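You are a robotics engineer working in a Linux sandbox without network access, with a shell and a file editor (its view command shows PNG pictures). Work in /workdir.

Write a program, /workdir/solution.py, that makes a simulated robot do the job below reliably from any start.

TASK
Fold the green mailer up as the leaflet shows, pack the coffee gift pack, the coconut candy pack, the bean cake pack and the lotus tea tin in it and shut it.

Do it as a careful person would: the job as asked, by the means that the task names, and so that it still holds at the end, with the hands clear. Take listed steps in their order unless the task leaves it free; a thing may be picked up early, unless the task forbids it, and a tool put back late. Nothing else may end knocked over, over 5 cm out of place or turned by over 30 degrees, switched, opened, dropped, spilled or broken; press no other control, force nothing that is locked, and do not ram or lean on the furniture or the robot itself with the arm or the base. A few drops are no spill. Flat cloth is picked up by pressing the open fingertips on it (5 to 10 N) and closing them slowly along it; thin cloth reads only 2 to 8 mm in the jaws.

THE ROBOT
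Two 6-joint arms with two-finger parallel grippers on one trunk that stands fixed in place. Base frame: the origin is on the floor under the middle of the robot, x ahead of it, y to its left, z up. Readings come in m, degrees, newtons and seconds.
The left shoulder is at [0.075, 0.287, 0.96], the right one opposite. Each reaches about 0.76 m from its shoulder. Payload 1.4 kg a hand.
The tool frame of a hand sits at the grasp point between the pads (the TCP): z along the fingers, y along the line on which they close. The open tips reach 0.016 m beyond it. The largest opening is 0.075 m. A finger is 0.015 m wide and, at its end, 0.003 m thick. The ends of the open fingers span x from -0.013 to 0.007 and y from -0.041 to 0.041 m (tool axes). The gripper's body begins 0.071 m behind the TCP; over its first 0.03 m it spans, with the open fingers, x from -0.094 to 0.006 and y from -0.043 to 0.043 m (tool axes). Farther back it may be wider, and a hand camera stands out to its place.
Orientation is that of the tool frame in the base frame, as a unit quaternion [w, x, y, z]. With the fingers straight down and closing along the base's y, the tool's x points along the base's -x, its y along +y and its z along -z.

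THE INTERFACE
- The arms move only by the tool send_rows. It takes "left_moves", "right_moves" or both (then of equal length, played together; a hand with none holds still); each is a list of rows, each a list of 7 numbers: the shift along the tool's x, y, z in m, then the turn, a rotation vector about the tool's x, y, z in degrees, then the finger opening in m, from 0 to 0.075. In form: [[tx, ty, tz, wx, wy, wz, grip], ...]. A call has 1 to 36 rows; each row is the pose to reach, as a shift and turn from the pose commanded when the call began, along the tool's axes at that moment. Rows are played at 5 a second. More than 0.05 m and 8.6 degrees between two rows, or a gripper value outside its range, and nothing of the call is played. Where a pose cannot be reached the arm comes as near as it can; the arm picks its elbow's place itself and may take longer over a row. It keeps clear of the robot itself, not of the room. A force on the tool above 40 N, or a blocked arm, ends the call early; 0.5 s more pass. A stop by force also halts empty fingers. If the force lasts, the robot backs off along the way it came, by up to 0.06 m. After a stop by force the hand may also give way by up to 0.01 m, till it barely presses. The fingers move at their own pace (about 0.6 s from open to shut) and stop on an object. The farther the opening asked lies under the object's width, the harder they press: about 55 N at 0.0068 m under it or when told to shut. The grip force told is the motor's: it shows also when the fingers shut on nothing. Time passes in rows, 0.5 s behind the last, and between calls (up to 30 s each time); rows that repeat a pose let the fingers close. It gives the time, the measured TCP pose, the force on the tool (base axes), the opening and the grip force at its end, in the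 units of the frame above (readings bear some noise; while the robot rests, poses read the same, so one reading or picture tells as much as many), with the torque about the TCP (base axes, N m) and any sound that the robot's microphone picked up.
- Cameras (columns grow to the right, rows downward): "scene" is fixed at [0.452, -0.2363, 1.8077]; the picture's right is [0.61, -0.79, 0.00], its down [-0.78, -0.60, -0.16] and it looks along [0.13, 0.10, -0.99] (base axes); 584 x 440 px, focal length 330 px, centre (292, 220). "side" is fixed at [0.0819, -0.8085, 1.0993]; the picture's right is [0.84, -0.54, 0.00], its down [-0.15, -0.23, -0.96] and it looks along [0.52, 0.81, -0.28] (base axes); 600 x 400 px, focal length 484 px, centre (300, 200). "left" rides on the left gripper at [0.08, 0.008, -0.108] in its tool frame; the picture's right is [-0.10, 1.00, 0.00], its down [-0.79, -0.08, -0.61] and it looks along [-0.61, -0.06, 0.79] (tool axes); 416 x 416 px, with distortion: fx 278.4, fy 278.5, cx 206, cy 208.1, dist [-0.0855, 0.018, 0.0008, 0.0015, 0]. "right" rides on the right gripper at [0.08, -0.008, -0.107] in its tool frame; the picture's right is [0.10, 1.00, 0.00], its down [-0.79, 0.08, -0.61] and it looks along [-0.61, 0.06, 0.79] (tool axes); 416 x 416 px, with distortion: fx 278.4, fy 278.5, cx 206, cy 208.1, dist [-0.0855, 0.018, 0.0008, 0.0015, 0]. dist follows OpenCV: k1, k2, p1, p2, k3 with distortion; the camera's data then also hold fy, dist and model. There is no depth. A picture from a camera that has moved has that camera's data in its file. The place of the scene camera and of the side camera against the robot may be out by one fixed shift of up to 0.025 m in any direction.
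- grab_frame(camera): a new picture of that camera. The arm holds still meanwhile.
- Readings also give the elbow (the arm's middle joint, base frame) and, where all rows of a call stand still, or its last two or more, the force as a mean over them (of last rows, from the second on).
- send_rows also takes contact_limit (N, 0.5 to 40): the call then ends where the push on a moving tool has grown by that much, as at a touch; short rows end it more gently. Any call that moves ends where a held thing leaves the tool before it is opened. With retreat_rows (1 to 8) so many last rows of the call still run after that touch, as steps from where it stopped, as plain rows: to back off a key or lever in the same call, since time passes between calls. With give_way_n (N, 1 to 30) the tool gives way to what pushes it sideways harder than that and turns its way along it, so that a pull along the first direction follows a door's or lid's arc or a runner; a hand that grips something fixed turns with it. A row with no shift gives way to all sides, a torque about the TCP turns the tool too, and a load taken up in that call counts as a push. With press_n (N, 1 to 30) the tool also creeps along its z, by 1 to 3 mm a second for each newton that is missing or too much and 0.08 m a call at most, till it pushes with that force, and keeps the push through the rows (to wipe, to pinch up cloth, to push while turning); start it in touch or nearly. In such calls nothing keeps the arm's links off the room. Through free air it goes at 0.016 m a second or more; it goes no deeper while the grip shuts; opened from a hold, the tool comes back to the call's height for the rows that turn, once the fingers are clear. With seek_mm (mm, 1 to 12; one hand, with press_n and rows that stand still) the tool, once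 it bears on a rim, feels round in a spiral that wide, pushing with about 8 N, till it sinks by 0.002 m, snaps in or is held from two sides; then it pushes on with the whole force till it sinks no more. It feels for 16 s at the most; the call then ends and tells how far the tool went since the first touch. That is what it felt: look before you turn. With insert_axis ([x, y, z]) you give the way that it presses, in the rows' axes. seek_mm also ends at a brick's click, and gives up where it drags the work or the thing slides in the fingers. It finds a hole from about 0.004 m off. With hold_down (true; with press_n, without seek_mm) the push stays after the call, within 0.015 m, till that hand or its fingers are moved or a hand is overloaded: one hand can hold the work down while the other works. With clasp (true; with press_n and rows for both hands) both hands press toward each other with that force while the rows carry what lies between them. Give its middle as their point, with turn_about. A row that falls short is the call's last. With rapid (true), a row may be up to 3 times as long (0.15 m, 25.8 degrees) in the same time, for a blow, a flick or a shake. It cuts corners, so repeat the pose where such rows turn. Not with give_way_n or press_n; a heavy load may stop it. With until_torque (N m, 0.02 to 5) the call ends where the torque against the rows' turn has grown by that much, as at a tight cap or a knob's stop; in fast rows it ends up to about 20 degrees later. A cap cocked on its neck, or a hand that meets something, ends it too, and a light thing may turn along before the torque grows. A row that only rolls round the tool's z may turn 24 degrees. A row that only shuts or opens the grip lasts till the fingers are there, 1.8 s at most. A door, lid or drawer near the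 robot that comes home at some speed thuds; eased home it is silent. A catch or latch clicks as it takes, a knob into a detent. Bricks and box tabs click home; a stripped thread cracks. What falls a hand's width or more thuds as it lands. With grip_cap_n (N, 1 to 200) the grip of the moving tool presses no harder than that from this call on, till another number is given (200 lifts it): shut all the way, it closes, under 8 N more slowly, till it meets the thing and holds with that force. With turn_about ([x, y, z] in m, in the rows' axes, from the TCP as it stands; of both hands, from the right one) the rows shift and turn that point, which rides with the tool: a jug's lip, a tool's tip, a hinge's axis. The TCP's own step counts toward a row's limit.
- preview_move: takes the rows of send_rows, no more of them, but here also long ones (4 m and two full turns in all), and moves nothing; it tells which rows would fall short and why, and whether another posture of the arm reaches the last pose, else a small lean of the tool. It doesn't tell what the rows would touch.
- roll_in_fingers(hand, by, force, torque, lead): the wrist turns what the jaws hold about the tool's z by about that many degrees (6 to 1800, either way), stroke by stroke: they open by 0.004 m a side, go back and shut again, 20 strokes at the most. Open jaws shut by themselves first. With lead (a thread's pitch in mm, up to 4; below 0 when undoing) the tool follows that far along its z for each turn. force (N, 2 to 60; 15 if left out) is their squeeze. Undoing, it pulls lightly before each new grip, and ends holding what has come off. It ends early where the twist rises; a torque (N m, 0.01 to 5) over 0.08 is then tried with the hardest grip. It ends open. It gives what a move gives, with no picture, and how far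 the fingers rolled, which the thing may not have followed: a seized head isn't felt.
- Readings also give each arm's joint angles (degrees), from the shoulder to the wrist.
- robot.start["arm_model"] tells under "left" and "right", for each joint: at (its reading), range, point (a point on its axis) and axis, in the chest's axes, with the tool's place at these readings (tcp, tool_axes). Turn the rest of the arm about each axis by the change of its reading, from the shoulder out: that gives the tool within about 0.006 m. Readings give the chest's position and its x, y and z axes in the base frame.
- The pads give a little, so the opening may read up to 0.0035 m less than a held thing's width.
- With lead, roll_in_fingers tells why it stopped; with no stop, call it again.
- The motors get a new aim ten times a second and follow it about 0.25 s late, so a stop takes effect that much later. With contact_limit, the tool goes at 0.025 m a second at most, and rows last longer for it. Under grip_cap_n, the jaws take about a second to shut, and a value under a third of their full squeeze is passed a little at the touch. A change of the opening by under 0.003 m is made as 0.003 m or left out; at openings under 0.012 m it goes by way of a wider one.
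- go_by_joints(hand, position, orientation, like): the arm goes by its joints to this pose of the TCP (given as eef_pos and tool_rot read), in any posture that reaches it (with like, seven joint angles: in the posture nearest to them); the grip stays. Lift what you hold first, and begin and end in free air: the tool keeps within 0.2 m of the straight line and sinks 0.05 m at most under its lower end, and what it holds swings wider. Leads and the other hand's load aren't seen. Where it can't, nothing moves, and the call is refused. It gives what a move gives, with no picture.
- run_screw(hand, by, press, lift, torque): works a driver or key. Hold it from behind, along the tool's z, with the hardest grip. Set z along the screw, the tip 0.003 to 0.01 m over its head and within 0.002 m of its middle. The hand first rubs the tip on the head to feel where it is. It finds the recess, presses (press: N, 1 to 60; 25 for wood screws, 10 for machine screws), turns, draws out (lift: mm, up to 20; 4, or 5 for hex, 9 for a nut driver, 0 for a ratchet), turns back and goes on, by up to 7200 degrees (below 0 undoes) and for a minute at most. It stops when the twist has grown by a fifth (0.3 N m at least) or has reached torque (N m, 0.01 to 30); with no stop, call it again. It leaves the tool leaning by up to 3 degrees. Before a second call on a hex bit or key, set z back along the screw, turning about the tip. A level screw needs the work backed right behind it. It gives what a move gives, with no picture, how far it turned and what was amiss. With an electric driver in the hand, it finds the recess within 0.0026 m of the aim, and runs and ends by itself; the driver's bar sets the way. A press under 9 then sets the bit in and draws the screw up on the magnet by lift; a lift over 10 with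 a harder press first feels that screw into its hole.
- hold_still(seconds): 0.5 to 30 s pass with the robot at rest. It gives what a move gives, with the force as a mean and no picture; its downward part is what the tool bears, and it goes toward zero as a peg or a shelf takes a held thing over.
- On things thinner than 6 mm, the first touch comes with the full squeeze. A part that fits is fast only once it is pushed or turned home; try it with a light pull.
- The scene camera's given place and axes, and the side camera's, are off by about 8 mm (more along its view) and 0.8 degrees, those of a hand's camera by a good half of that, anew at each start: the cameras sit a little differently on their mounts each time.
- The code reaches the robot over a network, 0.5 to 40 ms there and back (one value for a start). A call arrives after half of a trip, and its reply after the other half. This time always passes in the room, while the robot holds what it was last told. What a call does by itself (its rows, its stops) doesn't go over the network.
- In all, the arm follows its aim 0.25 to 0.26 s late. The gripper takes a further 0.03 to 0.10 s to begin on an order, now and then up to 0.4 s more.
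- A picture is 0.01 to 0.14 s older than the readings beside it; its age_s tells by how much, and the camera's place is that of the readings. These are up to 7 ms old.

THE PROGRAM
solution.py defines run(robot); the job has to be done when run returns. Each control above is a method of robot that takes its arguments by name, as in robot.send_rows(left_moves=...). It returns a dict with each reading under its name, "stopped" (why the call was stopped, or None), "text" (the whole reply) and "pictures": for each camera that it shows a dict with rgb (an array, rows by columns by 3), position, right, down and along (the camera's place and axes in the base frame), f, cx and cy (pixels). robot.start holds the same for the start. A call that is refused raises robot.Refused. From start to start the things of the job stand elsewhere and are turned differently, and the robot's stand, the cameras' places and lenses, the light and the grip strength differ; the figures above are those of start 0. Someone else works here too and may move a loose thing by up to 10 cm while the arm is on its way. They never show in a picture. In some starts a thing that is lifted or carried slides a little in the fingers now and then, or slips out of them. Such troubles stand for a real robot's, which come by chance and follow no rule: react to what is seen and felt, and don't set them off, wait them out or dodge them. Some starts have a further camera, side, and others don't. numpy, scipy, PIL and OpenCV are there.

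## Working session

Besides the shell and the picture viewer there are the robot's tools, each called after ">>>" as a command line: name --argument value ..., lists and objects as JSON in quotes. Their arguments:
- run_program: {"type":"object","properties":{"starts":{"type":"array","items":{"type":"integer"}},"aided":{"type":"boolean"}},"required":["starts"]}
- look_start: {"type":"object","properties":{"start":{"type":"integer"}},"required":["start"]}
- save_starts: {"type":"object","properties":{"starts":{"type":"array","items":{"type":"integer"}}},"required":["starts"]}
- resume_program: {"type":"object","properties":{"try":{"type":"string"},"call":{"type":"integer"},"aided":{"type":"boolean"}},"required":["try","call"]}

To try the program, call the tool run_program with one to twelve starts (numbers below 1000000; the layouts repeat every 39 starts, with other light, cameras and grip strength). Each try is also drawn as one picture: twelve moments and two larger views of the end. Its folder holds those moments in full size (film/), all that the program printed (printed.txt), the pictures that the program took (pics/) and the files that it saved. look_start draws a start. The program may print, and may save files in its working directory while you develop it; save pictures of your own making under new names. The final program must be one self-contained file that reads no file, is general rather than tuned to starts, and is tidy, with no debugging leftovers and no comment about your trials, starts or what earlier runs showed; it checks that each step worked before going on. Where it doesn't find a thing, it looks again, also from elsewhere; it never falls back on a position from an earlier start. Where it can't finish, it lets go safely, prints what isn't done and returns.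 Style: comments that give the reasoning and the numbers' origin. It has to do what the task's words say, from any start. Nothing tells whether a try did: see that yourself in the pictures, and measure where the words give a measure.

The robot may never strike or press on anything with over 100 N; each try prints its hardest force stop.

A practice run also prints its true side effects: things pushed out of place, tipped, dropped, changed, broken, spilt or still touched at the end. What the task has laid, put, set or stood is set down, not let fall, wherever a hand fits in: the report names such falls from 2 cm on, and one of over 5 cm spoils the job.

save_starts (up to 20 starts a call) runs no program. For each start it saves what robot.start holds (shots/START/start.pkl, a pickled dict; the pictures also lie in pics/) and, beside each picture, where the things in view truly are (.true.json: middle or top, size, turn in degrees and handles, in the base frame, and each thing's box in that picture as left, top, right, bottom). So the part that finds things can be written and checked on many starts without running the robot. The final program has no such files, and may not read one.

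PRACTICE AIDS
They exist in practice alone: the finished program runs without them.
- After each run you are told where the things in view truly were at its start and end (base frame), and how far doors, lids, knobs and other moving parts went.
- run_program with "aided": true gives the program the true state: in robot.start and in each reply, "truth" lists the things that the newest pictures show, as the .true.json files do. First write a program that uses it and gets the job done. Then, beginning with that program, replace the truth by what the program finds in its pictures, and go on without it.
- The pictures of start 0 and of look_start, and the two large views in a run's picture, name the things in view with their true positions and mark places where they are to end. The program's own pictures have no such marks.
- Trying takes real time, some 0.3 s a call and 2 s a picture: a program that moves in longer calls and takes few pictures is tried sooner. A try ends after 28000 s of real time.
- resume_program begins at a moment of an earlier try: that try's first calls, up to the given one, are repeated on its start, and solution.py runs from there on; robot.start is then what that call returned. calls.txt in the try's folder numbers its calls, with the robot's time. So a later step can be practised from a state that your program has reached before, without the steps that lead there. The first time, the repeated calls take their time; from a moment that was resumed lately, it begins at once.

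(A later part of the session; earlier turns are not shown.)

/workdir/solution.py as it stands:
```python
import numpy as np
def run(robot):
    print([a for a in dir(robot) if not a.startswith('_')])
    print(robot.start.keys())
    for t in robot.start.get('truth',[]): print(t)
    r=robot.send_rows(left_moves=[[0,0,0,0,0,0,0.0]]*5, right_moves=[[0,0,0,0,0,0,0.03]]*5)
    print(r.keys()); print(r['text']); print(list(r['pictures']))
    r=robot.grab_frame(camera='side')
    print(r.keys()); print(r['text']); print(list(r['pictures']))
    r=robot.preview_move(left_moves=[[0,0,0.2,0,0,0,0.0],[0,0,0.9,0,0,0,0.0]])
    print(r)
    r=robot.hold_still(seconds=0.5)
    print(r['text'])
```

```bash
cd /workdir; ls -R runs | head -40; cut -c1-400 runs/003_start0/printed.txt | head -120; cat runs/003_start0/calls.txt
```

```text
runs:
003_start0

runs/003_start0:
calls.txt
film
film.png
pics
printed.txt
solution.py

runs/003_start0/film:
00_0s.png
01_0s.png
02_0s.png
03_0s.png
04_0s.png
05_0s.png
06_3s.png
07_3s.png
08_3s.png
09_3s.png
10_3s.png
11_3s.png

runs/003_start0/pics:
000_left.json
000_left.png
000_right.json
000_right.png
000_scene.json
000_scene.png
000_side.json
000_side.png
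002_side.json
002_side.png
['Refused', 'start']
dict_keys(['stopped', 'text', 'clock', 'left_eef_pos', 'left_tool_rot', 'left_contact_force', 'left_moment', 'left_finger_gap', 'left_gripper_force', 'left_joint angles', 'left_elbow', 'right_eef_pos', 'right_tool_rot', 'right_contact_force', 'right_moment', 'right_finger_gap', 'right_gripper_force', 'right_joint angles', 'right_elbow', 'chest position', 'chest axes', 'truth', 'pictures', 'arm_mod
{'name': 'green mailer', 'centre': [0.452, -0.025, 0.721], 'size': [0.206, 0.113, 0.003], 'yaw': -86.0, 'tilt': 0, 'foot_top_z': [0.72, 0.723]}
{'name': 'coffee gift pack', 'centre': [0.447, 0.26, 0.731], 'size': [0.08, 0.042, 0.022], 'yaw': -84.0, 'tilt': 0, 'foot_top_z': [0.72, 0.742]}
{'name': 'green mailer inside', 'top': [0.456, -0.025, 0.723], 'size': [0.162, 0.086], 'yaw': -86.0}
{'name': 'coconut candy pack', 'centre': [0.455, -0.394, 0.729], 'size': [0.066, 0.038, 0.018], 'yaw': -84.0, 'tilt': 0, 'foot_top_z': [0.72, 0.738]}
{'name': 'bean cake pack', 'centre': [0.568, 0.255, 0.729], 'size': [0.056, 0.036, 0.018], 'yaw': -110.0, 'tilt': 0, 'foot_top_z': [0.72, 0.738]}
{'name': 'lotus tea tin', 'centre': [0.533, -0.375, 0.73], 'size': [0.042, 0.042, 0.021], 'yaw': 12.0, 'tilt': 0, 'foot_top_z': [0.72, 0.741]}
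{'name': 'green mailer right front ear', 'centre': [0.377, -0.156, 0.721], 'handles': [[0.383, -0.176, 0.721]], 'moves': 'turns', 'axis': [-1.0, -0.08, 0.0], 'pivot': [0.373, -0.132, 0.721], 'now': -0.0, 'shut_open': [90.0, 0.0]}
{'name': 'green mailer left front ear', 'centre': [0.358, 0.093, 0.721], 'handles': [[0.361, 0.112, 0.721]], 'moves': 'turns', 'axis': [1.0, 0.08, 0.0], 'pivot': [0.358, 0.068, 0.721], 'now': -0.0, 'shut_open': [90.0, 0.0]}
{'name': 'green mailer front wall', 'centre': [0.367, -0.032, 0.721], 'moves': 'turns', 'axis': [-0.08, 1.0, 0.0], 'pivot': [0.395, -0.03, 0.721], 'now': 0.0, 'shut_open': [90.0, 0.0]}
{'name': 'green mailer right outer wall', 'centre': [0.462, -0.158, 0.721], 'moves': 'turns', 'axis': [-1.0, -0.08, 0.0], 'pivot': [0.46, -0.128, 0.721], 'now': -0.0, 'shut_open': [90.0, 0.0]}
{'name': 'green mailer right wall top', 'centre': [0.464, -0.19, 0.721], 'moves': 'turns', 'axis': [-1.0, -0.08, 0.0], 'pivot': [0.464, -0.186, 0.721], 'now': 0.0, 'shut_open': [90.0, 0.0]}
{'name': 'green mailer right inner wall', 'centre': [0.467, -0.221, 0.721], 'handles': [[0.468, -0.242, 0.721]], 'moves': 'turns', 'axis': [-1.0, -0.08, 0.0], 'pivot': [0.465, -0.193, 0.721], 'now': 0.0, 'shut_open': [90.0, 0.0]}
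{'name': 'green mailer left outer wall', 'centre': [0.441, 0.107, 0.721], 'moves': 'turns', 'axis': [1.0, 0.08, 0.0], 'pivot': [0.444, 0.078, 0.721], 'now': -0.0, 'shut_open': [90.0, 0.0]}
{'name': 'green mailer left wall top', 'centre': [0.439, 0.139, 0.721], 'moves': 'turns', 'axis': [1.0, 0.08, 0.0], 'pivot': [0.439, 0.135, 0.721], 'now': 0.0, 'shut_open': [90.0, 0.0]}
{'name': 'green mailer left inner wall', 'centre': [0.437, 0.171, 0.721], 'handles': [[0.435, 0.191, 0.721]], 'moves': 'turns', 'axis': [1.0, 0.08, 0.0], 'pivot': [0.439, 0.142, 0.721], 'now': 0.0, 'shut_open': [90.0, 0.0]}
{'name': 'green mailer right back ear', 'centre': [0.545, -0.143, 0.721], 'handles': [[0.543, -0.163, 0.721]], 'moves': 'turns', 'axis': [-1.0, -0.08, 0.0], 'pivot': [0.545, -0.118, 0.721], 'now': 0.0, 'shut_open': [90.0, 0.0]}
dict_keys(['stopped', 'text', 'clock', 'left_eef_pos', 'left_tool_rot', 'left_contact_force', 'left_mean force', 'left_moment', 'left_finger_gap', 'left_gripper_force', 'left_joint angles', 'left_elbow', 'right_eef_pos', 'right_tool_rot', 'right_contact_force', 'right_mean force', 'right_moment', 'right_finger_gap', 'right_gripper_force', 'right_joint angles', 'right_elbow', "left joints allow a t
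clock: 2.0
left_eef_pos: [0.2595, 0.0845, 1.0072]
left_tool_rot: [0.0, 0.002, 1.0, -0.001]
left_contact_force: [0.5, -0.5, -0.2]
left_mean force: [0.09, -0.01, 0.09]
left_moment: [0.01, 0.02, -0.03]
left_finger_gap: 0.0
left_gripper_force: 42.1
left_joint angles: [41.5, 11.9, 0.0, 85.3, 82.8, 89.9, 41.3]
left_elbow: [0.116, 0.2508, 1.218]
right_eef_pos: [0.2905, -0.1629, 0.9909]
right_tool_rot: [-0.002, -0.001, 1.0, 0.004]
right_contact_force: [-0.1, -0.3, 0.4]
right_mean force: [0.07, 0.15, 0.14]
right_moment: [-0.02, -0.01, -0.02]
right_finger_gap: 0.03
right_gripper_force: 0.1
right_joint angles: [26.3, 7.6, 0.0, 94.0, 78.4, 89.6, 26.2]
right_elbow: [0.1089, -0.276, 1.222]
left joints allow a turn about the tool's z of: [170.0, -70.0]
right joints allow a turn about the tool's z of: [90.0, -150.0]
chest position: [-0.0001, -0.0001, 0.9598]
chest axes: [[1.0, 0.0, 0.0], [0.0, 1.0, 0.0], [0.0, 0.0, 1.0]]
[]
dict_keys(['stopped', 'text', 'taken', 'truth', 'pictures'])
taken
['side']
{'stopped': None, 'text': "left hand would fall short: row 2 (row 2: the arm would meet the robot's body; short by 0.639 m and 0.0 degrees; no clear posture reaches the last pose from here)", 'left hand would fall short': "row 2 (row 2: the arm would meet the robot's body; short by 0.639 m and 0.0 degrees; no clear posture reaches the last pose from here)", 'truth': [{'name': 'green mailer', 'cent
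clock: 3.0
left_eef_pos: [0.2595, 0.0845, 1.0072]
left_tool_rot: [0.0, 0.002, 1.0, -0.001]
left_contact_force: [-0.2, 0.6, 0.2]
left_mean force: [0.15, -0.05, -0.32]
left_moment: [-0.05, 0.02, -0.02]
left_finger_gap: 0.0
left_gripper_force: 42.5
left_joint angles: [41.5, 11.9, 0.0, 85.3, 82.8, 89.9, 41.3]
left_elbow: [0.116, 0.2508, 1.218]
right_eef_pos: [0.2905, -0.1629, 0.9909]
right_tool_rot: [-0.002, -0.001, 1.0, 0.004]
right_contact_force: [0.5, -0.8, -0.3]
right_mean force: [-0.08, 0.15, 0.07]
right_moment: [-0.01, 0.01, 0.0]
right_finger_gap: 0.03
right_gripper_force: 0.2
right_joint angles: [26.3, 7.6, 0.0, 94.0, 78.4, 89.6, 26.2]
right_elbow: [0.1089, -0.276, 1.222]
chest position: [-0.0001, -0.0001, 0.9598]
chest axes: [[1.0, 0.0, 0.0], [0.0, 1.0, 0.0], [0.0, 0.0, 1.0]]
1 2.0 s send_rows
2 2.0 s grab_frame
3 2.0 s preview_move
4 3.0 s hold_still
```

View /workdir/runs/003_start0/film.png

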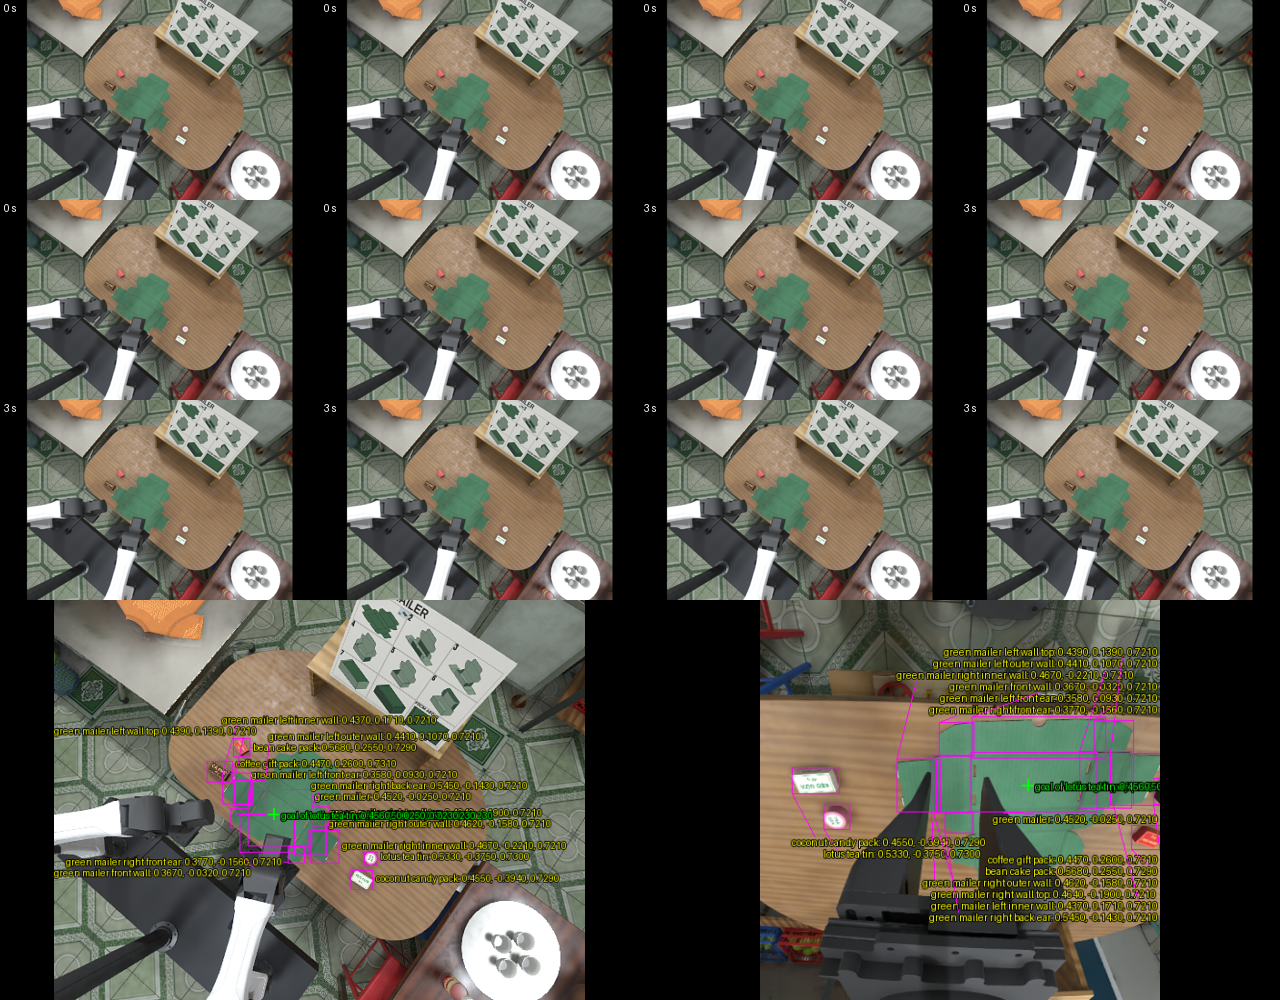

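```bash
cd /workdir; mkdir -p dev; cat > dev/rect.py <<'E'
import numpy as np, cv2, json, pickle
def truth(i):
    th={}
    for t in json.load(open(f'shots/{i}/pics/000_scene.true.json'))['things']: th[t['name']]=t
    return th
def frame(th):
    c=np.array(th['green mailer']['centre'])
    a=np.array(th['green mailer left inner wall']['centre'])-np.array(th['green mailer right inner wall']['centre'])
    a[2]=0;a/=np.linalg.norm(a)
    x=np.array([a[1],-a[0],0]); return c,x,a
def proj(p,P):
    d=P-p['position']; z=d@p['along']
    return np.stack([p['cx']+p['f']*(d@p['right'])/z,p['cy']+p['f']*(d@p['down'])/z],-1)
if __name__=='__main__':
    acc={}
    for i in range(39):
        th=truth(i); c,x,y=frame(th)
        for n,t in th.items():
            if 'mailer' in n:
                for k in ['centre','pivot','top','handles']:
                    if k in t:
                        v=np.array(t[k]).reshape(3)-c
                        acc.setdefault((n,k),[]).append([v@x,v@y,v[2]+c[2]])
    for k,v in acc.items(): print(k,np.round(np.mean(v,0)*1000,1),np.round(np.std(v,0)*1000,1))
    ims=[]
    X,Y=np.meshgrid(np.arange(0.32,-0.14,-0.0005),np.arange(0.26,-0.26,-0.0005),indexing='ij')
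    ref=None
    for i in [7,0,5,10,3,1,4,12,13,16,18,21,22,28,32,33,36,20,15,19]:
        th=truth(i); c,x,y=frame(th); c[2]=0.7226
        p=pickle.load(open(f'shots/{i}/start.pkl','rb'))['pictures']['scene']
        uv=proj(p,c+X[...,None]*x+Y[...,None]*y).astype(np.float32)
        im=cv2.remap(p['rgb'],uv[...,0],uv[...,1],cv2.INTER_CUBIC).astype(np.float32)
        g=(im[...,1]-im[...,0])/(im.sum(-1)+10)
        valid=((np.abs(g-0.03)>0.06)|(im.sum(-1)>330)).astype(np.uint8)
        gg=cv2.GaussianBlur(np.clip(g,-0.05,0.15),(0,0),4)
        if ref is None: ref=gg; ims.append(im); continue
        M=np.eye(2,3,dtype=np.float32)
        try:
            _,M=cv2.findTransformECC(cv2.GaussianBlur(ref,(0,0),10),cv2.GaussianBlur(gg,(0,0),10),M,cv2.MOTION_EUCLIDEAN,(3,60,1e-5))
            cc,M=cv2.findTransformECC(ref,gg,M,cv2.MOTION_AFFINE,(3,60,1e-5))
        except Exception as e: print(i,'fail'); continue
        print(i,round(cc,2),M.round(3).tolist())
        ims.append(cv2.warpAffine(im,M,im.shape[1::-1],flags=cv2.INTER_LINEAR|cv2.WARP_INVERSE_MAP))
    m=np.median(ims,0)
    cv2.imwrite('v/avg.png',np.clip(m*1.4,0,255).astype(np.uint8)[...,::-1])
E
python3 dev/rect.py
```

```text
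Traceback (most recent call last):
  File "/workdir/dev/rect.py", line 17, in <module>
    th=truth(i); c,x,y=frame(th)
                       ~~~~~^^^^
  File "/workdir/dev/rect.py", line 8, in frame
    a=np.array(th['green mailer left inner wall']['centre'])-np.array(th['green mailer right inner wall']['centre'])
               ~~^^^^^^^^^^^^^^^^^^^^^^^^^^^^^^^^
KeyError: 'green mailer left inner wall'
```

View /workdir/v/avg.png

```text
The path /workdir/v/avg.png does not exist. Please provide a valid path.
```

```bash
cd /workdir; python3 - <<'E'
s=open('dev/rect.py').read()
s=s.replace("""    a=np.array(th['green mailer left inner wall']['centre'])-np.array(th['green mailer right inner wall']['centre'])
""","""    if 'green mailer left inner wall' in th and 'green mailer right inner wall' in th:
        a=np.array(th['green mailer left inner wall']['centre'])-np.array(th['green mailer right inner wall']['centre'])
    else:
        w=np.radians(th['green mailer']['yaw']+180); a=np.array([np.cos(w),np.sin(w),0])
""").replace("""    for t in json.load(open(f'shots/{i}/pics/000_scene.true.json'))['things']: th[t['name']]=t
""","""    for c in ['scene','left','right','side']:
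        for t in json.load(open(f'shots/{i}/pics/000_{c}.true.json'))['things']: th[t['name']]=t
""")
open('dev/rect.py','w').write(s)
E
python3 dev/rect.py
```

```text
('green mailer', 'centre') [  0.   0. 721.] [0. 0. 0.]
('green mailer inside', 'top') [  3.9   0.  723. ] [0.4 0.4 0. ]
('green mailer right front ear', 'centre') [ -84.2 -124.8  721. ] [0.6 0.5 0. ]
('green mailer right front ear', 'pivot') [ -86.3 -100.   721. ] [0.5 0.5 0. ]
('green mailer right front ear', 'handles') [ -80.3 -144.5  721. ] [0.6 0.5 0. ]
('green mailer left front ear', 'centre') [-84.2 124.8 721. ] [0.6 0.5 0. ]
('green mailer left front ear', 'pivot') [-86.3  99.9 721. ] [0.5 0.6 0. ]
('green mailer left front ear', 'handles') [-80.3 144.3 721. ] [0.7 0.5 0. ]
('green mailer front wall', 'centre') [-8.53e+01 -1.00e-01  7.21e+02] [0.5 0.6 0. ]
('green mailer front wall', 'pivot') [-5.65e+01 -1.00e-01  7.21e+02] [0.4 0.4 0. ]
('green mailer right outer wall', 'centre') [  -0.  -132.5  721. ] [0.6 0.5 0. ]
('green mailer right outer wall', 'pivot') [  -0.  -103.3  721. ] [0.5 0.4 0. ]
('green mailer right wall top', 'centre') [-1.000e-01 -1.649e+02  7.210e+02] [0.5 0.4 0. ]
('green mailer right wall top', 'pivot') [-2.000e-01 -1.614e+02  7.210e+02] [0.5 0.4 0. ]
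('green mailer right inner wall', 'centre') [-1.000e-01 -1.966e+02  7.210e+02] [0.6 0.4 0. ]
('green mailer right inner wall', 'pivot') [-1.000e-01 -1.681e+02  7.210e+02] [0.5 0.4 0. ]
('green mailer right inner wall', 'handles') [-2.000e-01 -2.174e+02  7.210e+02] [0.6 0.3 0. ]
('green mailer left outer wall', 'centre') [-1.000e-01  1.325e+02  7.210e+02] [0.6 0.4 0. ]
('green mailer left outer wall', 'pivot') [-1.000e-01  1.033e+02  7.210e+02] [0.5 0.4 0. ]
('green mailer left wall top', 'centre') [-1.000e-01  1.649e+02  7.210e+02] [0.6 0.4 0. ]
('green mailer left wall top', 'pivot') [-1.000e-01  1.612e+02  7.210e+02] [0.6 0.4 0. ]
('green mailer left inner wall', 'centre') [-2.000e-01  1.966e+02  7.210e+02] [0.7 0.4 0. ]
('green mailer left inner wall', 'pivot') [-1.00e-01  1.68e+02  7.21e+02] [0.5 0.4 0. ]
('green mailer left inner wall', 'handles') [-2.000e-01  2.173e+02  7.210e+02] [0.7 0.4 0. ]
('green mailer right back ear', 'centre') [  84.1 -124.9  721. ] [0.5 0.4 0. ]
('green mailer right back ear', 'pivot') [  86.1 -100.   721. ] [0.5 0.3 0. ]
('green mailer right back ear', 'handles') [  80.1 -144.5  721. ] [0.5 0.4 0. ]
('green mailer left back ear', 'centre') [ 84.  124.9 721. ] [0.6 0.5 0. ]
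('green mailer left back ear', 'pivot') [ 85.9  99.9 721. ] [0.6 0.4 0. ]
('green mailer left back ear', 'handles') [ 80.2 144.3 721. ] [0.6 0.6 0. ]
('green mailer back wall', 'centre') [8.55e+01 3.00e-01 7.21e+02] [0.4 0.5 0. ]
('green mailer back wall', 'pivot') [5.63e+01 1.00e-01 7.21e+02] [0.4 0.3 0. ]
('green mailer right lid wing', 'centre') [ 170.4 -113.4  721. ] [0.5 0.6 0. ]
('green mailer right lid wing', 'pivot') [167.8 -92.3 721. ] [0.5 0.7 0. ]
('green mailer right lid wing', 'handles') [ 181.8 -133.4  721. ] [0.7 0.5 0. ]
('green mailer lid', 'centre') [ 1.692e+02 -2.000e-01  7.210e+02] [0.2 0.9 0. ]
('green mailer lid', 'pivot') [1.141e+02 2.000e-01 7.210e+02] [0.2 0.6 0. ]
('green mailer left lid wing', 'centre') [169.9 113.7 721. ] [0.7 0.8 0. ]
('green mailer left lid wing', 'pivot') [167.4  92.5 721. ] [0.4 0.8 0. ]
('green mailer left lid wing', 'handles') [181.5 133.5 721. ] [0.8 1.  0. ]
0 0.97 [[1.0019999742507935, 0.006000000052154064, 43.13399887084961], [0.0, 1.00600004196167, -23.03499984741211]]
5 0.92 [[1.0069999694824219, -0.003000000026077032, -46.8120002746582], [0.0010000000474974513, 1.0169999599456787, -99.16400146484375]]
10 0.96 [[1.00600004196167, 0.009999999776482582, -34.891998291015625], [-0.007000000216066837, 1.0110000371932983, -16.445999145507812]]
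3 0.92 [[1.0, 0.004000000189989805, -2.6510000228881836], [-0.017999999225139618, 1.0049999952316284, 24.513999938964844]]
1 0.93 [[0.9990000128746033, 0.009999999776482582, 23.790000915527344], [-0.013000000268220901, 0.9980000257492065, 20.711000442504883]]
4 0.85 [[0.9819999933242798, 0.012000000104308128, -12.425999641418457], [0.0020000000949949026, 1.0099999904632568, -48.638999938964844]]
12 0.95 [[0.9769999980926514, 0.008999999612569809, 40.43299865722656], [-0.007000000216066837, 0.9879999756813049, -14.317000389099121]]
13 0.96 [[0.9819999933242798, 0.014999999664723873, -26.231000900268555], [-0.010999999940395355, 0.9869999885559082, 13.875]]
16 0.89 [[0.9879999756813049, 0.003000000026077032, 4.364999771118164], [0.0020000000949949026, 1.00600004196167, 6.171000003814697]]
18 0.95 [[1.00600004196167, 0.02199999988079071, -3.249000072479248], [-0.013000000268220901, 1.0099999904632568, -18.29599952697754]]
21 0.93 [[1.0089999437332153, 0.007000000216066837, 3.9579999446868896], [-0.003000000026077032, 1.00600004196167, -46.11899948120117]]
22 0.95 [[0.9800000190734863, -0.004999999888241291, -3.3959999084472656], [0.004000000189989805, 0.9779999852180481, -28.37700080871582]]
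28 0.9 [[0.9929999709129333, 0.0020000000949949026, -2.428999900817871], [-0.004000000189989805, 0.9850000143051147, 13.998000144958496]]
32 0.87 [[0.9980000257492065, 0.007000000216066837, -33.55500030517578], [-0.020999999716877937, 1.0099999904632568, 13.821000099182129]]
33 0.79 [[1.0160000324249268, 0.03400000184774399, 10.369000434875488], [-0.014000000432133675, 1.0240000486373901, 22.235000610351562]]
36 0.87 [[0.949999988079071, -0.027000000700354576, 54.37200164794922], [0.03999999910593033, 0.996999979019165, -36.06700134277344]]
20 0.79 [[1.0130000114440918, 0.03700000047683716, -39.16400146484375], [-0.0020000000949949026, 1.0260000228881836, -80.62100219726562]]
15 0.88 [[1.0, 0.008999999612569809, -7.099999904632568], [-0.004000000189989805, 1.003999948501587, -26.941999435424805]]
19 0.8 [[0.9980000257492065, 0.00800000037997961, -27.22100067138672], [0.004000000189989805, 1.0080000162124634, -48.79100036621094]]
```

View /workdir/v/avg.png

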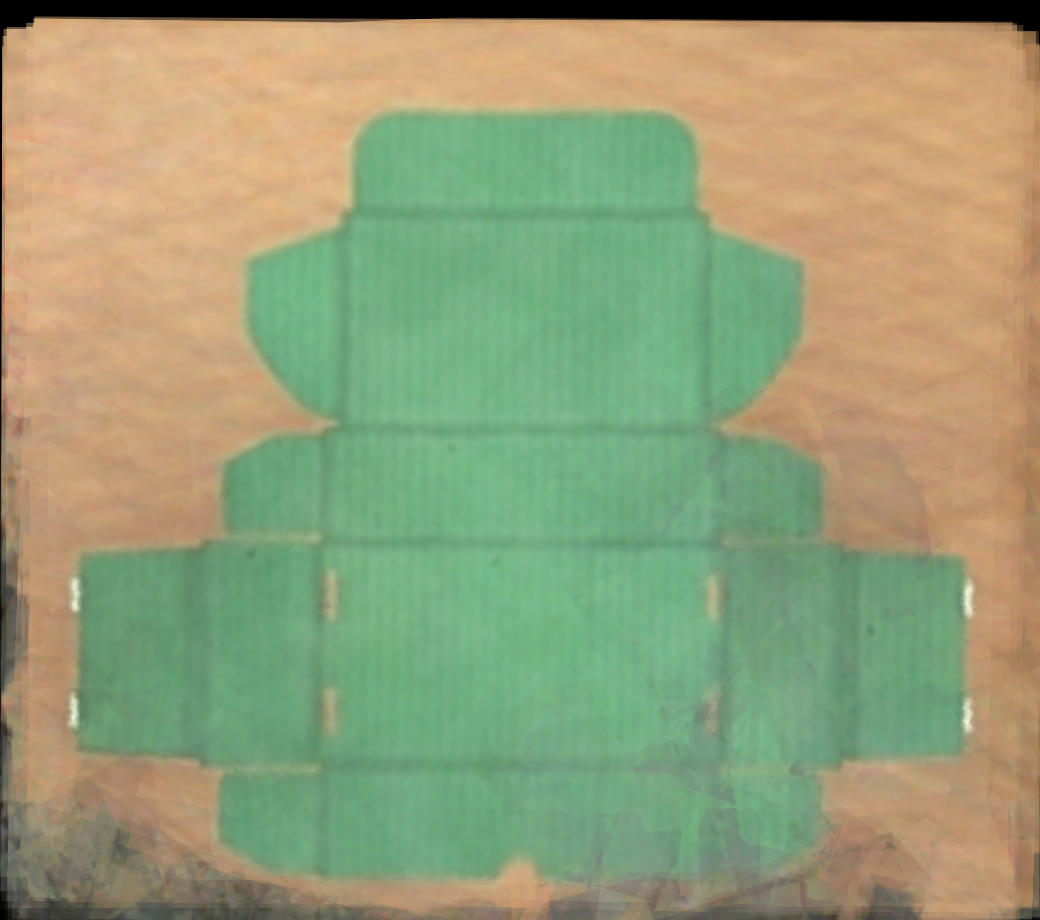

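```bash
cd /workdir; cat > dev/lib0.py <<'E'
import numpy as np, cv2, pickle, time
from scipy.spatial.transform import Rotation as Rot
np.set_printoptions(precision=4,suppress=True,linewidth=160)
def quat2R(q): return Rot.from_quat([q[1],q[2],q[3],q[0]]).as_matrix()
def R2quat(R):
    q=Rot.from_matrix(R).as_quat(); return [q[3],q[0],q[1],q[2]]
def rotv(v): return Rot.from_rotvec(v).as_matrix()
def logR(R): return Rot.from_matrix(R).as_rotvec()
def Rz(a): return rotv([0,0,np.radians(a)])
def Ry(a): return rotv([0,np.radians(a),0])
def Rx(a): return rotv([np.radians(a),0,0])
DOWN=np.diag([-1.,1,-1])
def pose(p,R=np.eye(3)):
    T=np.eye(4);T[:3,:3]=R;T[:3,3]=p;return T
inv=np.linalg.inv
IDX=[0,1,3,4,5,6]
class Kin:
    def __init__(s,m,chest=(0,0,0.96)):
        s.q0=np.radians(np.array(m['at'])[IDX]); s.rng=np.radians(np.array(m['range'])[IDX])
        s.pt=np.array(m['point'])[IDX]+chest; s.ax=np.array(m['axis'],float)[IDX]; s.ax/=np.linalg.norm(s.ax,axis=1)[:,None]
        U,_,V=np.linalg.svd(np.array(m['tool_axes']).T)
        s.T0=pose(np.array(m['tcp'])+chest,U@V)
    def fk(s,q,full=False):
        T=np.eye(4);P=[];A=[]
        for i in range(6):
            P.append(T[:3,:3]@s.pt[i]+T[:3,3]);A.append(T[:3,:3]@s.ax[i])
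            R=cv2.Rodrigues(s.ax[i]*(q[i]-s.q0[i]))[0]
            T=T@pose(s.pt[i]-R@s.pt[i],R)
        T=T@s.T0
        if not full: return T
        P=np.array(P);A=np.array(A)
        return T,np.vstack([np.cross(A,T[:3,3]-P).T,A.T]),P
    def ik(s,T,q,it=40):
        q=q.copy()
        for _ in range(it):
            F,J,_=s.fk(q,True)
            e=np.r_[T[:3,3]-F[:3,3],0.2*cv2.Rodrigues(T[:3,:3]@F[:3,:3].T)[0].ravel()]
            if np.abs(e).max()<1e-5: break
            J[3:]*=0.2
            d=np.linalg.solve(J.T@J+1e-5*np.eye(6),J.T@e)
            d*=min(1,0.4/np.abs(d).max())
            q=np.clip(q+d,s.rng[:,0],s.rng[:,1])
        return q,np.linalg.norm(e)
def interp(A,B,t):
    return pose(A[:3,3]+t*(B[:3,3]-A[:3,3]),A[:3,:3]@rotv(t*logR(A[:3,:3].T@B[:3,:3])))
class Bot:
    def __init__(s,robot):
        s.r=robot; s.last=robot.start
        s.cmd={h:s.read(h) for h in('left','right')}
        s.grip={h:min(0.075,s.last[h+'_finger_gap']) for h in('left','right')}
        s.log=[]
    def read(s,h): return pose(s.last[h+'_eef_pos'],quat2R(s.last[h+'_tool_rot']))
    def q(s,h): return np.radians(np.array(s.last[h+'_joint angles'])[IDX])
    def plan(s,h,way,v=0.03,w=7):
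        out=[];A=s.cmd[h];g=s.grip[h]
        for B in way:
            if isinstance(B,tuple): B,g=B
            n=max(1,int(np.ceil(max(np.linalg.norm(B[:3,3]-A[:3,3])/v,np.degrees(np.linalg.norm(logR(A[:3,:3].T@B[:3,:3])))/w)-1e-6)))
            out+=[(interp(A,B,(i+1)/n),g) for i in range(n)];A=B
        return out
    def go(s,left=None,right=None,v=0.03,w=7,hold=0,**kw):
        P={h:s.plan(h,way,v,w) for h,way in(('left',left),('right',right)) if way is not None}
        n=max(len(p) for p in P.values())+hold
        for h in P: P[h]+= [P[h][-1]]*(n-len(P[h]))
        for k in range(0,n,36):
            a={}
            for h in P:
                I=inv(s.cmd[h]);rows=[]
                for T,g in P[h][k:k+36]:
                    D=I@T;rows.append([float(x) for x in np.r_[D[:3,3],np.degrees(logR(D[:3,:3])),g]])
                a[h+'_moves']=rows
            s.last=s.r.send_rows(**a,**kw)
            for h in P: s.cmd[h],s.grip[h]=P[h][k:k+36][-1]
            if s.last['stopped']:
                print('STOP',s.last['stopped']);break
        s.log.append(({h:s.cmd[h].copy() for h in s.cmd},{k:v for k,v in s.last.items() if k not in('pictures',)}))
        return s.last
    def show(s,h,tag=''):
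        T=s.read(h);C=s.cmd[h]
        print(tag,h,'t',s.last['clock'],'pos',T[:3,3],'err mm',np.round(1e3*(T[:3,3]-C[:3,3]),1),'deg',np.round(np.degrees(logR(T[:3,:3]@C[:3,:3].T)),1),'F',s.last[h+'_contact_force'],'q',np.round(np.degrees(s.q(h))))
    def pic(s,c):
        r=s.r.grab_frame(camera=c); s.truth=r.get('truth'); p=r['pictures'][c]
        s.log.append(('pic',c,p,s.truth,{k:v for k,v in s.last.items() if k not in('pictures',)}))
        return p
    def save(s): pickle.dump(s.log,open('log.pkl','wb'))
def box_frame(truth):
    th={t['name']:t for t in truth}
    c=np.array(th['green mailer']['centre']);c[2]=0.72
    return pose(c,Rz(th['green mailer']['yaw']+90))
E
cat > dev/e1.py <<'E'
def run(robot):
    b=Bot(robot); B=box_frame(robot.start['truth'])
    t0=time.time()
    def P(x,y,z,R): return B@pose([x,y,z],R)
    # left hand out of the way, right hand takes pictures
    b.go(left=[pose([0.25,0.38,1.0],DOWN)],right=[(P(0.05,-0.10,0.25,Ry(30)@DOWN),0.075)],hold=2); b.show('left');b.show('right')
    b.pic('right');b.pic('scene')
    for x,y,z in [(0.0,-0.17,0.06),(-0.06,-0.08,0.06),(0.10,-0.10,0.06),(0.10,0.0,0.06)]:
        b.go(right=[P(x,y,z,Ry(20)@DOWN)],hold=2);b.show('right');b.pic('right')
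    # pictures of the left gripper from the right camera
    b.go(right=[(P(0.0,-0.1,0.2,DOWN),0.075)])
    b.go(left=[(pose([0.40,0.10,0.90],DOWN),0.075)],right=[pose([0.40,-0.13,0.93],Rz(90)@Ry(-35)@DOWN)],hold=2);b.show('left');b.show('right')
    b.pic('right');b.pic('side');b.pic('left')
    b.go(left=[(pose([0.40,0.10,0.90],DOWN),0.0)],hold=2)
    b.pic('right');b.pic('left')
    b.go(left=[(pose([0.40,0.10,0.90],Rz(-90)@DOWN),0.0)],hold=2);b.show('left')
    b.pic('right');b.pic('side')
    b.go(left=[(pose([0.40,0.10,0.90],Rz(-90)@DOWN),0.075)],hold=2);b.show('left')
    b.pic('right');b.pic('side')
    print(b.last['text'])
    print('wall',time.time()-t0)
    b.save()
E
cat dev/lib0.py dev/e1.py > solution.py
```

```text
(no output)
```

>>> run_program --starts '[0]' --aided true

```text
start 0: the program ran to its end; ended at 18 s after 25 calls; force stops 0; side effects: none; picture: runs/004_start0/film.png
truly, at the start (base frame, m): green mailer middle [0.452, -0.025, 0.721], turned -86.0 degrees; coffee gift pack middle [0.447, 0.26, 0.731], turned -84.0 degrees; green mailer inside top [0.456, -0.025, 0.723], turned -86.0 degrees; coconut candy pack middle [0.455, -0.394, 0.729], turned -84.0 degrees; bean cake pack middle [0.568, 0.255, 0.729], turned -110.0 degrees; lotus tea tin middle [0.533, -0.375, 0.73], turned 12.0 degrees; green mailer right front ear middle [0.377, -0.156, 0.721], turned to -0.0 degrees (shut 90.0, open 0.0); green mailer left front ear middle [0.358, 0.093, 0.721], turned to -0.0 degrees (shut 90.0, open 0.0); green mailer front wall middle [0.367, -0.032, 0.721], turned to 0.0 degrees (shut 90.0, open 0.0); green mailer right outer wall middle [0.462, -0.158, 0.721], turned to -0.0 degrees (shut 90.0, open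 0.0); green mailer right wall top middle [0.464, -0.19, 0.721], turned to 0.0 degrees (shut 90.0, open 0.0); green mailer right inner wall middle [0.467, -0.221, 0.721], turned to 0.0 degrees (shut 90.0, open 0.0); green mailer left outer wall middle [0.441, 0.107, 0.721], turned to -0.0 degrees (shut 90.0, open 0.0); green mailer left wall top middle [0.439, 0.139, 0.721], turned to 0.0 degrees (shut 90.0, open 0.0); green mailer left inner wall middle [0.437, 0.171, 0.721], turned to 0.0 degrees (shut 90.0, open 0.0); green mailer right back ear middle [0.545, -0.143, 0.721], turned to 0.0 degrees (shut 90.0, open 0.0)
truly, at the end (base frame, m): green mailer middle [0.452, -0.025, 0.721], turned -86.0 degrees; coffee gift pack middle [0.447, 0.26, 0.731], turned -84.0 degrees; green mailer inside top [0.456, -0.025, 0.723], turned -86.0 degrees; coconut candy pack middle [0.455, -0.394, 0.729], turned -84.0 degrees; bean cake pack middle [0.568, 0.255, 0.729], turned -110.0 degrees; lotus tea tin middle [0.533, -0.375, 0.73], turned 12.0 degrees; green mailer front wall middle [0.367, -0.032, 0.721], turned to 0.0 degrees (shut 90.0, open 0.0); green mailer right front ear middle [0.377, -0.156, 0.721], turned to -0.0 degrees (shut 90.0, open 0.0); green mailer left front ear middle [0.358, 0.093, 0.721], turned to -0.0 degrees (shut 90.0, open 0.0); green mailer left outer wall middle [0.441, 0.107, 0.721], turned to -0.0 degrees (shut 90.0, open 0.0); green mailer right outer wall middle [0.462, -0.158, 0.721], turned to -0.0 degrees (shut 90.0, open 0.0); green mailer right wall top middle [0.464, -0.19, 0.721], turned to 0.0 degrees (shut 90.0, open 0.0); green mailer back wall middle [0.537, -0.019, 0.721], turned to -0.0 degrees (shut 90.0, open 0.0); green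 mailer left wall top middle [0.439, 0.139, 0.721], turned to 0.0 degrees (shut 90.0, open 0.0); green mailer right inner wall middle [0.467, -0.221, 0.721], turned to 0.0 degrees (shut 90.0, open 0.0); green mailer left back ear middle [0.526, 0.106, 0.721], turned to 0.0 degrees (shut 90.0, open 0.0)
truly, parts that move: green mailer right front ear turns from 90 (shut) to 0 (open) degrees: -0 at the start, -0 to -0 on the way, -0 at the end; green mailer left front ear turns from 90 (shut) to 0 (open) degrees: -0 at the start, -0 to -0 on the way, -0 at the end; green mailer front wall turns from 90 (shut) to 0 (open) degrees: 0 at the start, 0 to 0 on the way, 0 at the end; green mailer right outer wall turns from 90 (shut) to 0 (open) degrees: -0 at the start, -0 to -0 on the way, -0 at the end; green mailer right wall top turns from 90 (shut) to 0 (open) degrees: 0 at the start, 0 to 0 on the way, 0 at the end; green mailer right inner wall turns from 90 (shut) to 0 (open) degrees: 0 at the start, 0 to 0 on the way, 0 at the end; green mailer left outer wall turns from 90 (shut) to 0 (open) degrees: -0 at the start, -0 to -0 on the way, -0 at the end; green mailer left wall top turns from 90 (shut) to 0 (open) degrees: 0 at the start, 0 to 0 on the way, 0 at the end
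 left t 1.2 pos [0.2573 0.1726 1.005 ] err mm [   7.3 -207.4    5. ] deg [ 0.1  0.  -0.2] F [1.1, -0.3, -0.1] q [28.  0. 98. 81. 90. 28.]
 right t 1.2 pos [ 0.3436 -0.1533  0.9846] err mm [-165.3  -32.    14.6] deg [  0.9 -22.8  -3. ] F [-0.5, 0.2, -0.4] q [23. 26. 73. 88. 87. 22.]
 right t 3.6 pos [ 0.3723 -0.2211  0.7905] err mm [-91.6 -26.5  10.5] deg [  1.4 -22.7  -3.3] F [0.5, -0.4, -0.6] q [ 13.  30. 111.  35.  90.  12.]
 right t 5.3 pos [ 0.3159 -0.1327  0.7683] err mm [-81.8 -23.7 -11.7] deg [  1.7 -22.7  -3. ] F [0.7, -0.3, 0.0] q [ 30.  30. 118.  29.  91.  29.]
 right t 7.5 pos [ 0.4642 -0.1508  0.8301] err mm [-94.5 -33.   50.1] deg [  1.2 -23.1  -3.3] F [-1.3, 0.0, 1.1] q [19. 48. 71. 58. 91. 18.]
 right t 9.3 pos [ 0.4619 -0.0506  0.8307] err mm [-89.9 -32.6  50.7] deg [  1.4 -22.6  -2.9] F [-0.4, -0.2, -0.6] q [30. 60. 48. 69. 91. 28.]
 left t 13.6 pos [ 0.3649 -0.0266  0.9335] err mm [ -35.1 -126.6   33.5] deg [-0.6 -0.5 -0.2] F [-2.6, 1.4, -1.1] q [43. 52. 40. 88. 90. 43.]
 right t 13.6 pos [ 0.2807 -0.1547  0.9106] err mm [-119.3  -24.7  -19.4] deg [ -3.1 -12.  -34.4] F [0.1, -0.3, 0.0] q [ 36. -25. 146.  22.  88. -23.]
 left t 16.4 pos [ 0.3636 -0.0265  0.9324] err mm [ -36.4 -126.5   32.4] deg [-1.1  0.  80. ] F [1.8, -0.9, 1.1] q [44. 53. 38. 88. 90. 34.]
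 left t 18.0 pos [ 0.3627 -0.0257  0.9308] err mm [ -37.3 -125.7   30.8] deg [-0.6 -0.1 79.8] F [-1.1, 1.3, 0.0] q [44. 53. 38. 88. 90. 34.]
clock: 18.0
left_eef_pos: [0.3627, -0.0257, 0.9308]
left_tool_rot: [0.004, 0.089, 0.996, -0.003]
left_contact_force: [-1.1, 1.3, 0.0]
left_mean force: [-0.07, 0.21, 0.13]
left_moment: [0.0, -0.01, 0.0]
left_finger_gap: 0.0745
left_gripper_force: 0.0
left_joint angles: [43.9, 53.4, 0.0, 38.0, 88.0, 90.0, 33.8]
left_elbow: [0.2272, 0.139, 1.1171]
right_eef_pos: [0.2793, -0.155, 0.9105]
right_tool_rot: [0.319, -0.469, 0.822, 0.053]
right_contact_force: [-0.5, 0.2, -0.2]
right_mean force: [0.35, 0.25, 0.14]
right_moment: [-0.02, -0.03, -0.01]
right_finger_gap: 0.0749
right_gripper_force: 0.1
right_joint angles: [36.0, -25.6, 0.0, 146.0, 22.0, 88.1, -22.9]
right_elbow: [-0.0159, -0.3551, 1.198]
left joints allow a turn about the tool's z of: [0.0, -80.0]
chest position: [-0.0001, -0.0001, 0.9598]
chest axes: [[1.0, 0.0, 0.0], [0.0, 1.0, 0.0], [0.0, 0.0, 1.0]]
wall 22.236908674240112
```

```bash
cd /workdir; ls runs/004_start0 runs/004_start0/pics | tr '\n' ' '; python3 -c "
import pickle
L=pickle.load(open('runs/004_start0/log.pkl','rb'))
for e in L:
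    if e[0]!='pic':
        print({k:v for k,v in e[1].items() if not any(k.endswith(s) for s in ['text','truth','pos','rot','force','moment','gap','angles','elbow','axes','position'])})
print(L[0][1]['text'])
"
```

```text
runs/004_start0: calls.txt film film.png log.pkl pics printed.txt solution.py  runs/004_start0/pics: 000_left.json 000_left.png 000_right.json 000_right.png 000_scene.json 000_scene.png 000_side.json 000_side.png 002_right.json 002_right.png 003_scene.json 003_scene.png 005_right.json 005_right.png 007_right.json 007_right.png 010_right.json 010_right.png 012_right.json 012_right.png 016_right.json 016_right.png 017_side.json 017_side.png 018_left.json 018_left.png 020_right.json 020_right.png 021_left.json 021_left.png 023_right.json 023_right.png 024_side.json 024_side.png 026_right.json 026_right.png 027_side.json 027_side.png {'stopped': None, 'clock': 1.2, 'right hand out of reach, approached as far as the arm can': 'row 3 (row 3: joint 4 at its end (1 is at the shoulder); short by 0.029 m and 4.0 degrees)', "left joints allow a turn about the tool's z of": [160.0, -90.0], "right joints allow a turn about the tool's z of": [100.0, -140.0]}
{'stopped': None, 'clock': 3.6, "right joints allow a turn about the tool's z of": [110.0, -130.0]}
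{'stopped': None, 'clock': 5.3, "right joints allow a turn about the tool's z of": [90.0, -150.0]}
{'stopped': None, 'clock': 7.5, "right joints allow a turn about the tool's z of": [100.0, -140.0]}
{'stopped': None, 'clock': 9.3, "right joints allow a turn about the tool's z of": [90.0, -150.0]}
{'stopped': None, 'clock': 11.2, "right joints allow a turn about the tool's z of": [90.0, -160.0]}
{'stopped': None, 'clock': 13.6, 'left hand out of reach, approached as far as the arm can': 'row 9 (row 9: joint 4 at its end (1 is at the shoulder); short by 0.011 m and 0.0 degrees)', "left joints allow a turn about the tool's z of": [0.0, -70.0], "right joints allow a turn about the tool's z of": [150.0, -100.0]}
{'stopped': None, 'clock': 15.2, "left joints allow a turn about the tool's z of": [0.0, -70.0]}
{'stopped': None, 'clock': 16.4, 'left hand out of reach, approached as far as the arm can': 'row 2 (row 2: joint 4 at its end (1 is at the shoulder); short by 0.002 m and 4.0 degrees)', "left joints allow a turn about the tool's z of": [0.0, -80.0]}
{'stopped': None, 'clock': 18.0, "left joints allow a turn about the tool's z of": [0.0, -80.0]}
clock: 1.2
left_eef_pos: [0.2573, 0.1726, 1.005]
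left_tool_rot: [0.0, 0.002, 1.0, 0.001]
left_contact_force: [1.1, -0.3, -0.1]
left_moment: [0.0, 0.0, 0.02]
left_finger_gap: 0.0749
left_gripper_force: 0.1
left_joint angles: [27.9, 0.4, 0.0, 98.5, 81.1, 90.1, 27.7]
left_elbow: [0.0791, 0.2901, 1.2241]
right_eef_pos: [0.3436, -0.1533, 0.9846]
right_tool_rot: [-0.063, -0.008, 0.998, -0.001]
right_contact_force: [-0.5, 0.2, -0.4]
right_moment: [-0.05, -0.05, 0.02]
right_finger_gap: 0.0749
right_gripper_force: 0.1
right_joint angles: [23.0, 25.9, 0.0, 73.2, 87.6, 87.4, 21.9]
right_elbow: [0.1851, -0.2469, 1.1968]
right hand out of reach, approached as far as the arm can: row 3 (row 3: joint 4 at its end (1 is at the shoulder); short by 0.029 m and 4.0 degrees)
left joints allow a turn about the tool's z of: [160.0, -90.0]
right joints allow a turn about the tool's z of: [100.0, -140.0]
chest position: [-0.0001, -0.0001, 0.9598]
chest axes: [[1.0, 0.0, 0.0], [0.0, 1.0, 0.0], [0.0, 0.0, 1.0]]
```

```bash
cd /workdir; cat > dev/mont.py <<'E'
import sys,glob,os
from PIL import Image, ImageDraw
# usage: mont.py run cols scale names...
run=sys.argv[1]; cols=int(sys.argv[2]); sc=float(sys.argv[3]); pats=sys.argv[4:]
d=sorted(glob.glob(f'runs/{run}_*'))[-1] if run!='last' else sorted(glob.glob('runs/*'),key=lambda s:int(os.path.basename(s).split('_')[0]))[-1]
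fs=[]
for p in pats: fs+=sorted(glob.glob(f'{d}/pics/{p}.png')) or sorted(glob.glob(f'{d}/{p}.png')) or sorted(glob.glob(f'{d}/{p}.jpg'))
ims=[Image.open(f).convert('RGB') for f in fs]
ims=[im.resize((int(im.width*sc),int(im.height*sc)),Image.LANCZOS) for im in ims]
w=max(i.width for i in ims);h=max(i.height for i in ims)
W=Image.new('RGB',(w*min(cols,len(ims)),h*((len(ims)+cols-1)//cols)))
for k,(im,f) in enumerate(zip(ims,fs)):
    ImageDraw.Draw(im).text((3,3),os.path.basename(f),fill=(255,255,0));W.paste(im,((k%cols)*w,(k//cols)*h))
W.save('v/m.png');print(d,len(ims),W.size)
E
python3 dev/mont.py 004 3 1.3 005_right 007_right 010_right 012_right 016_right 021_left
```

```text
runs/004_start0 6 (1620, 1080)
```

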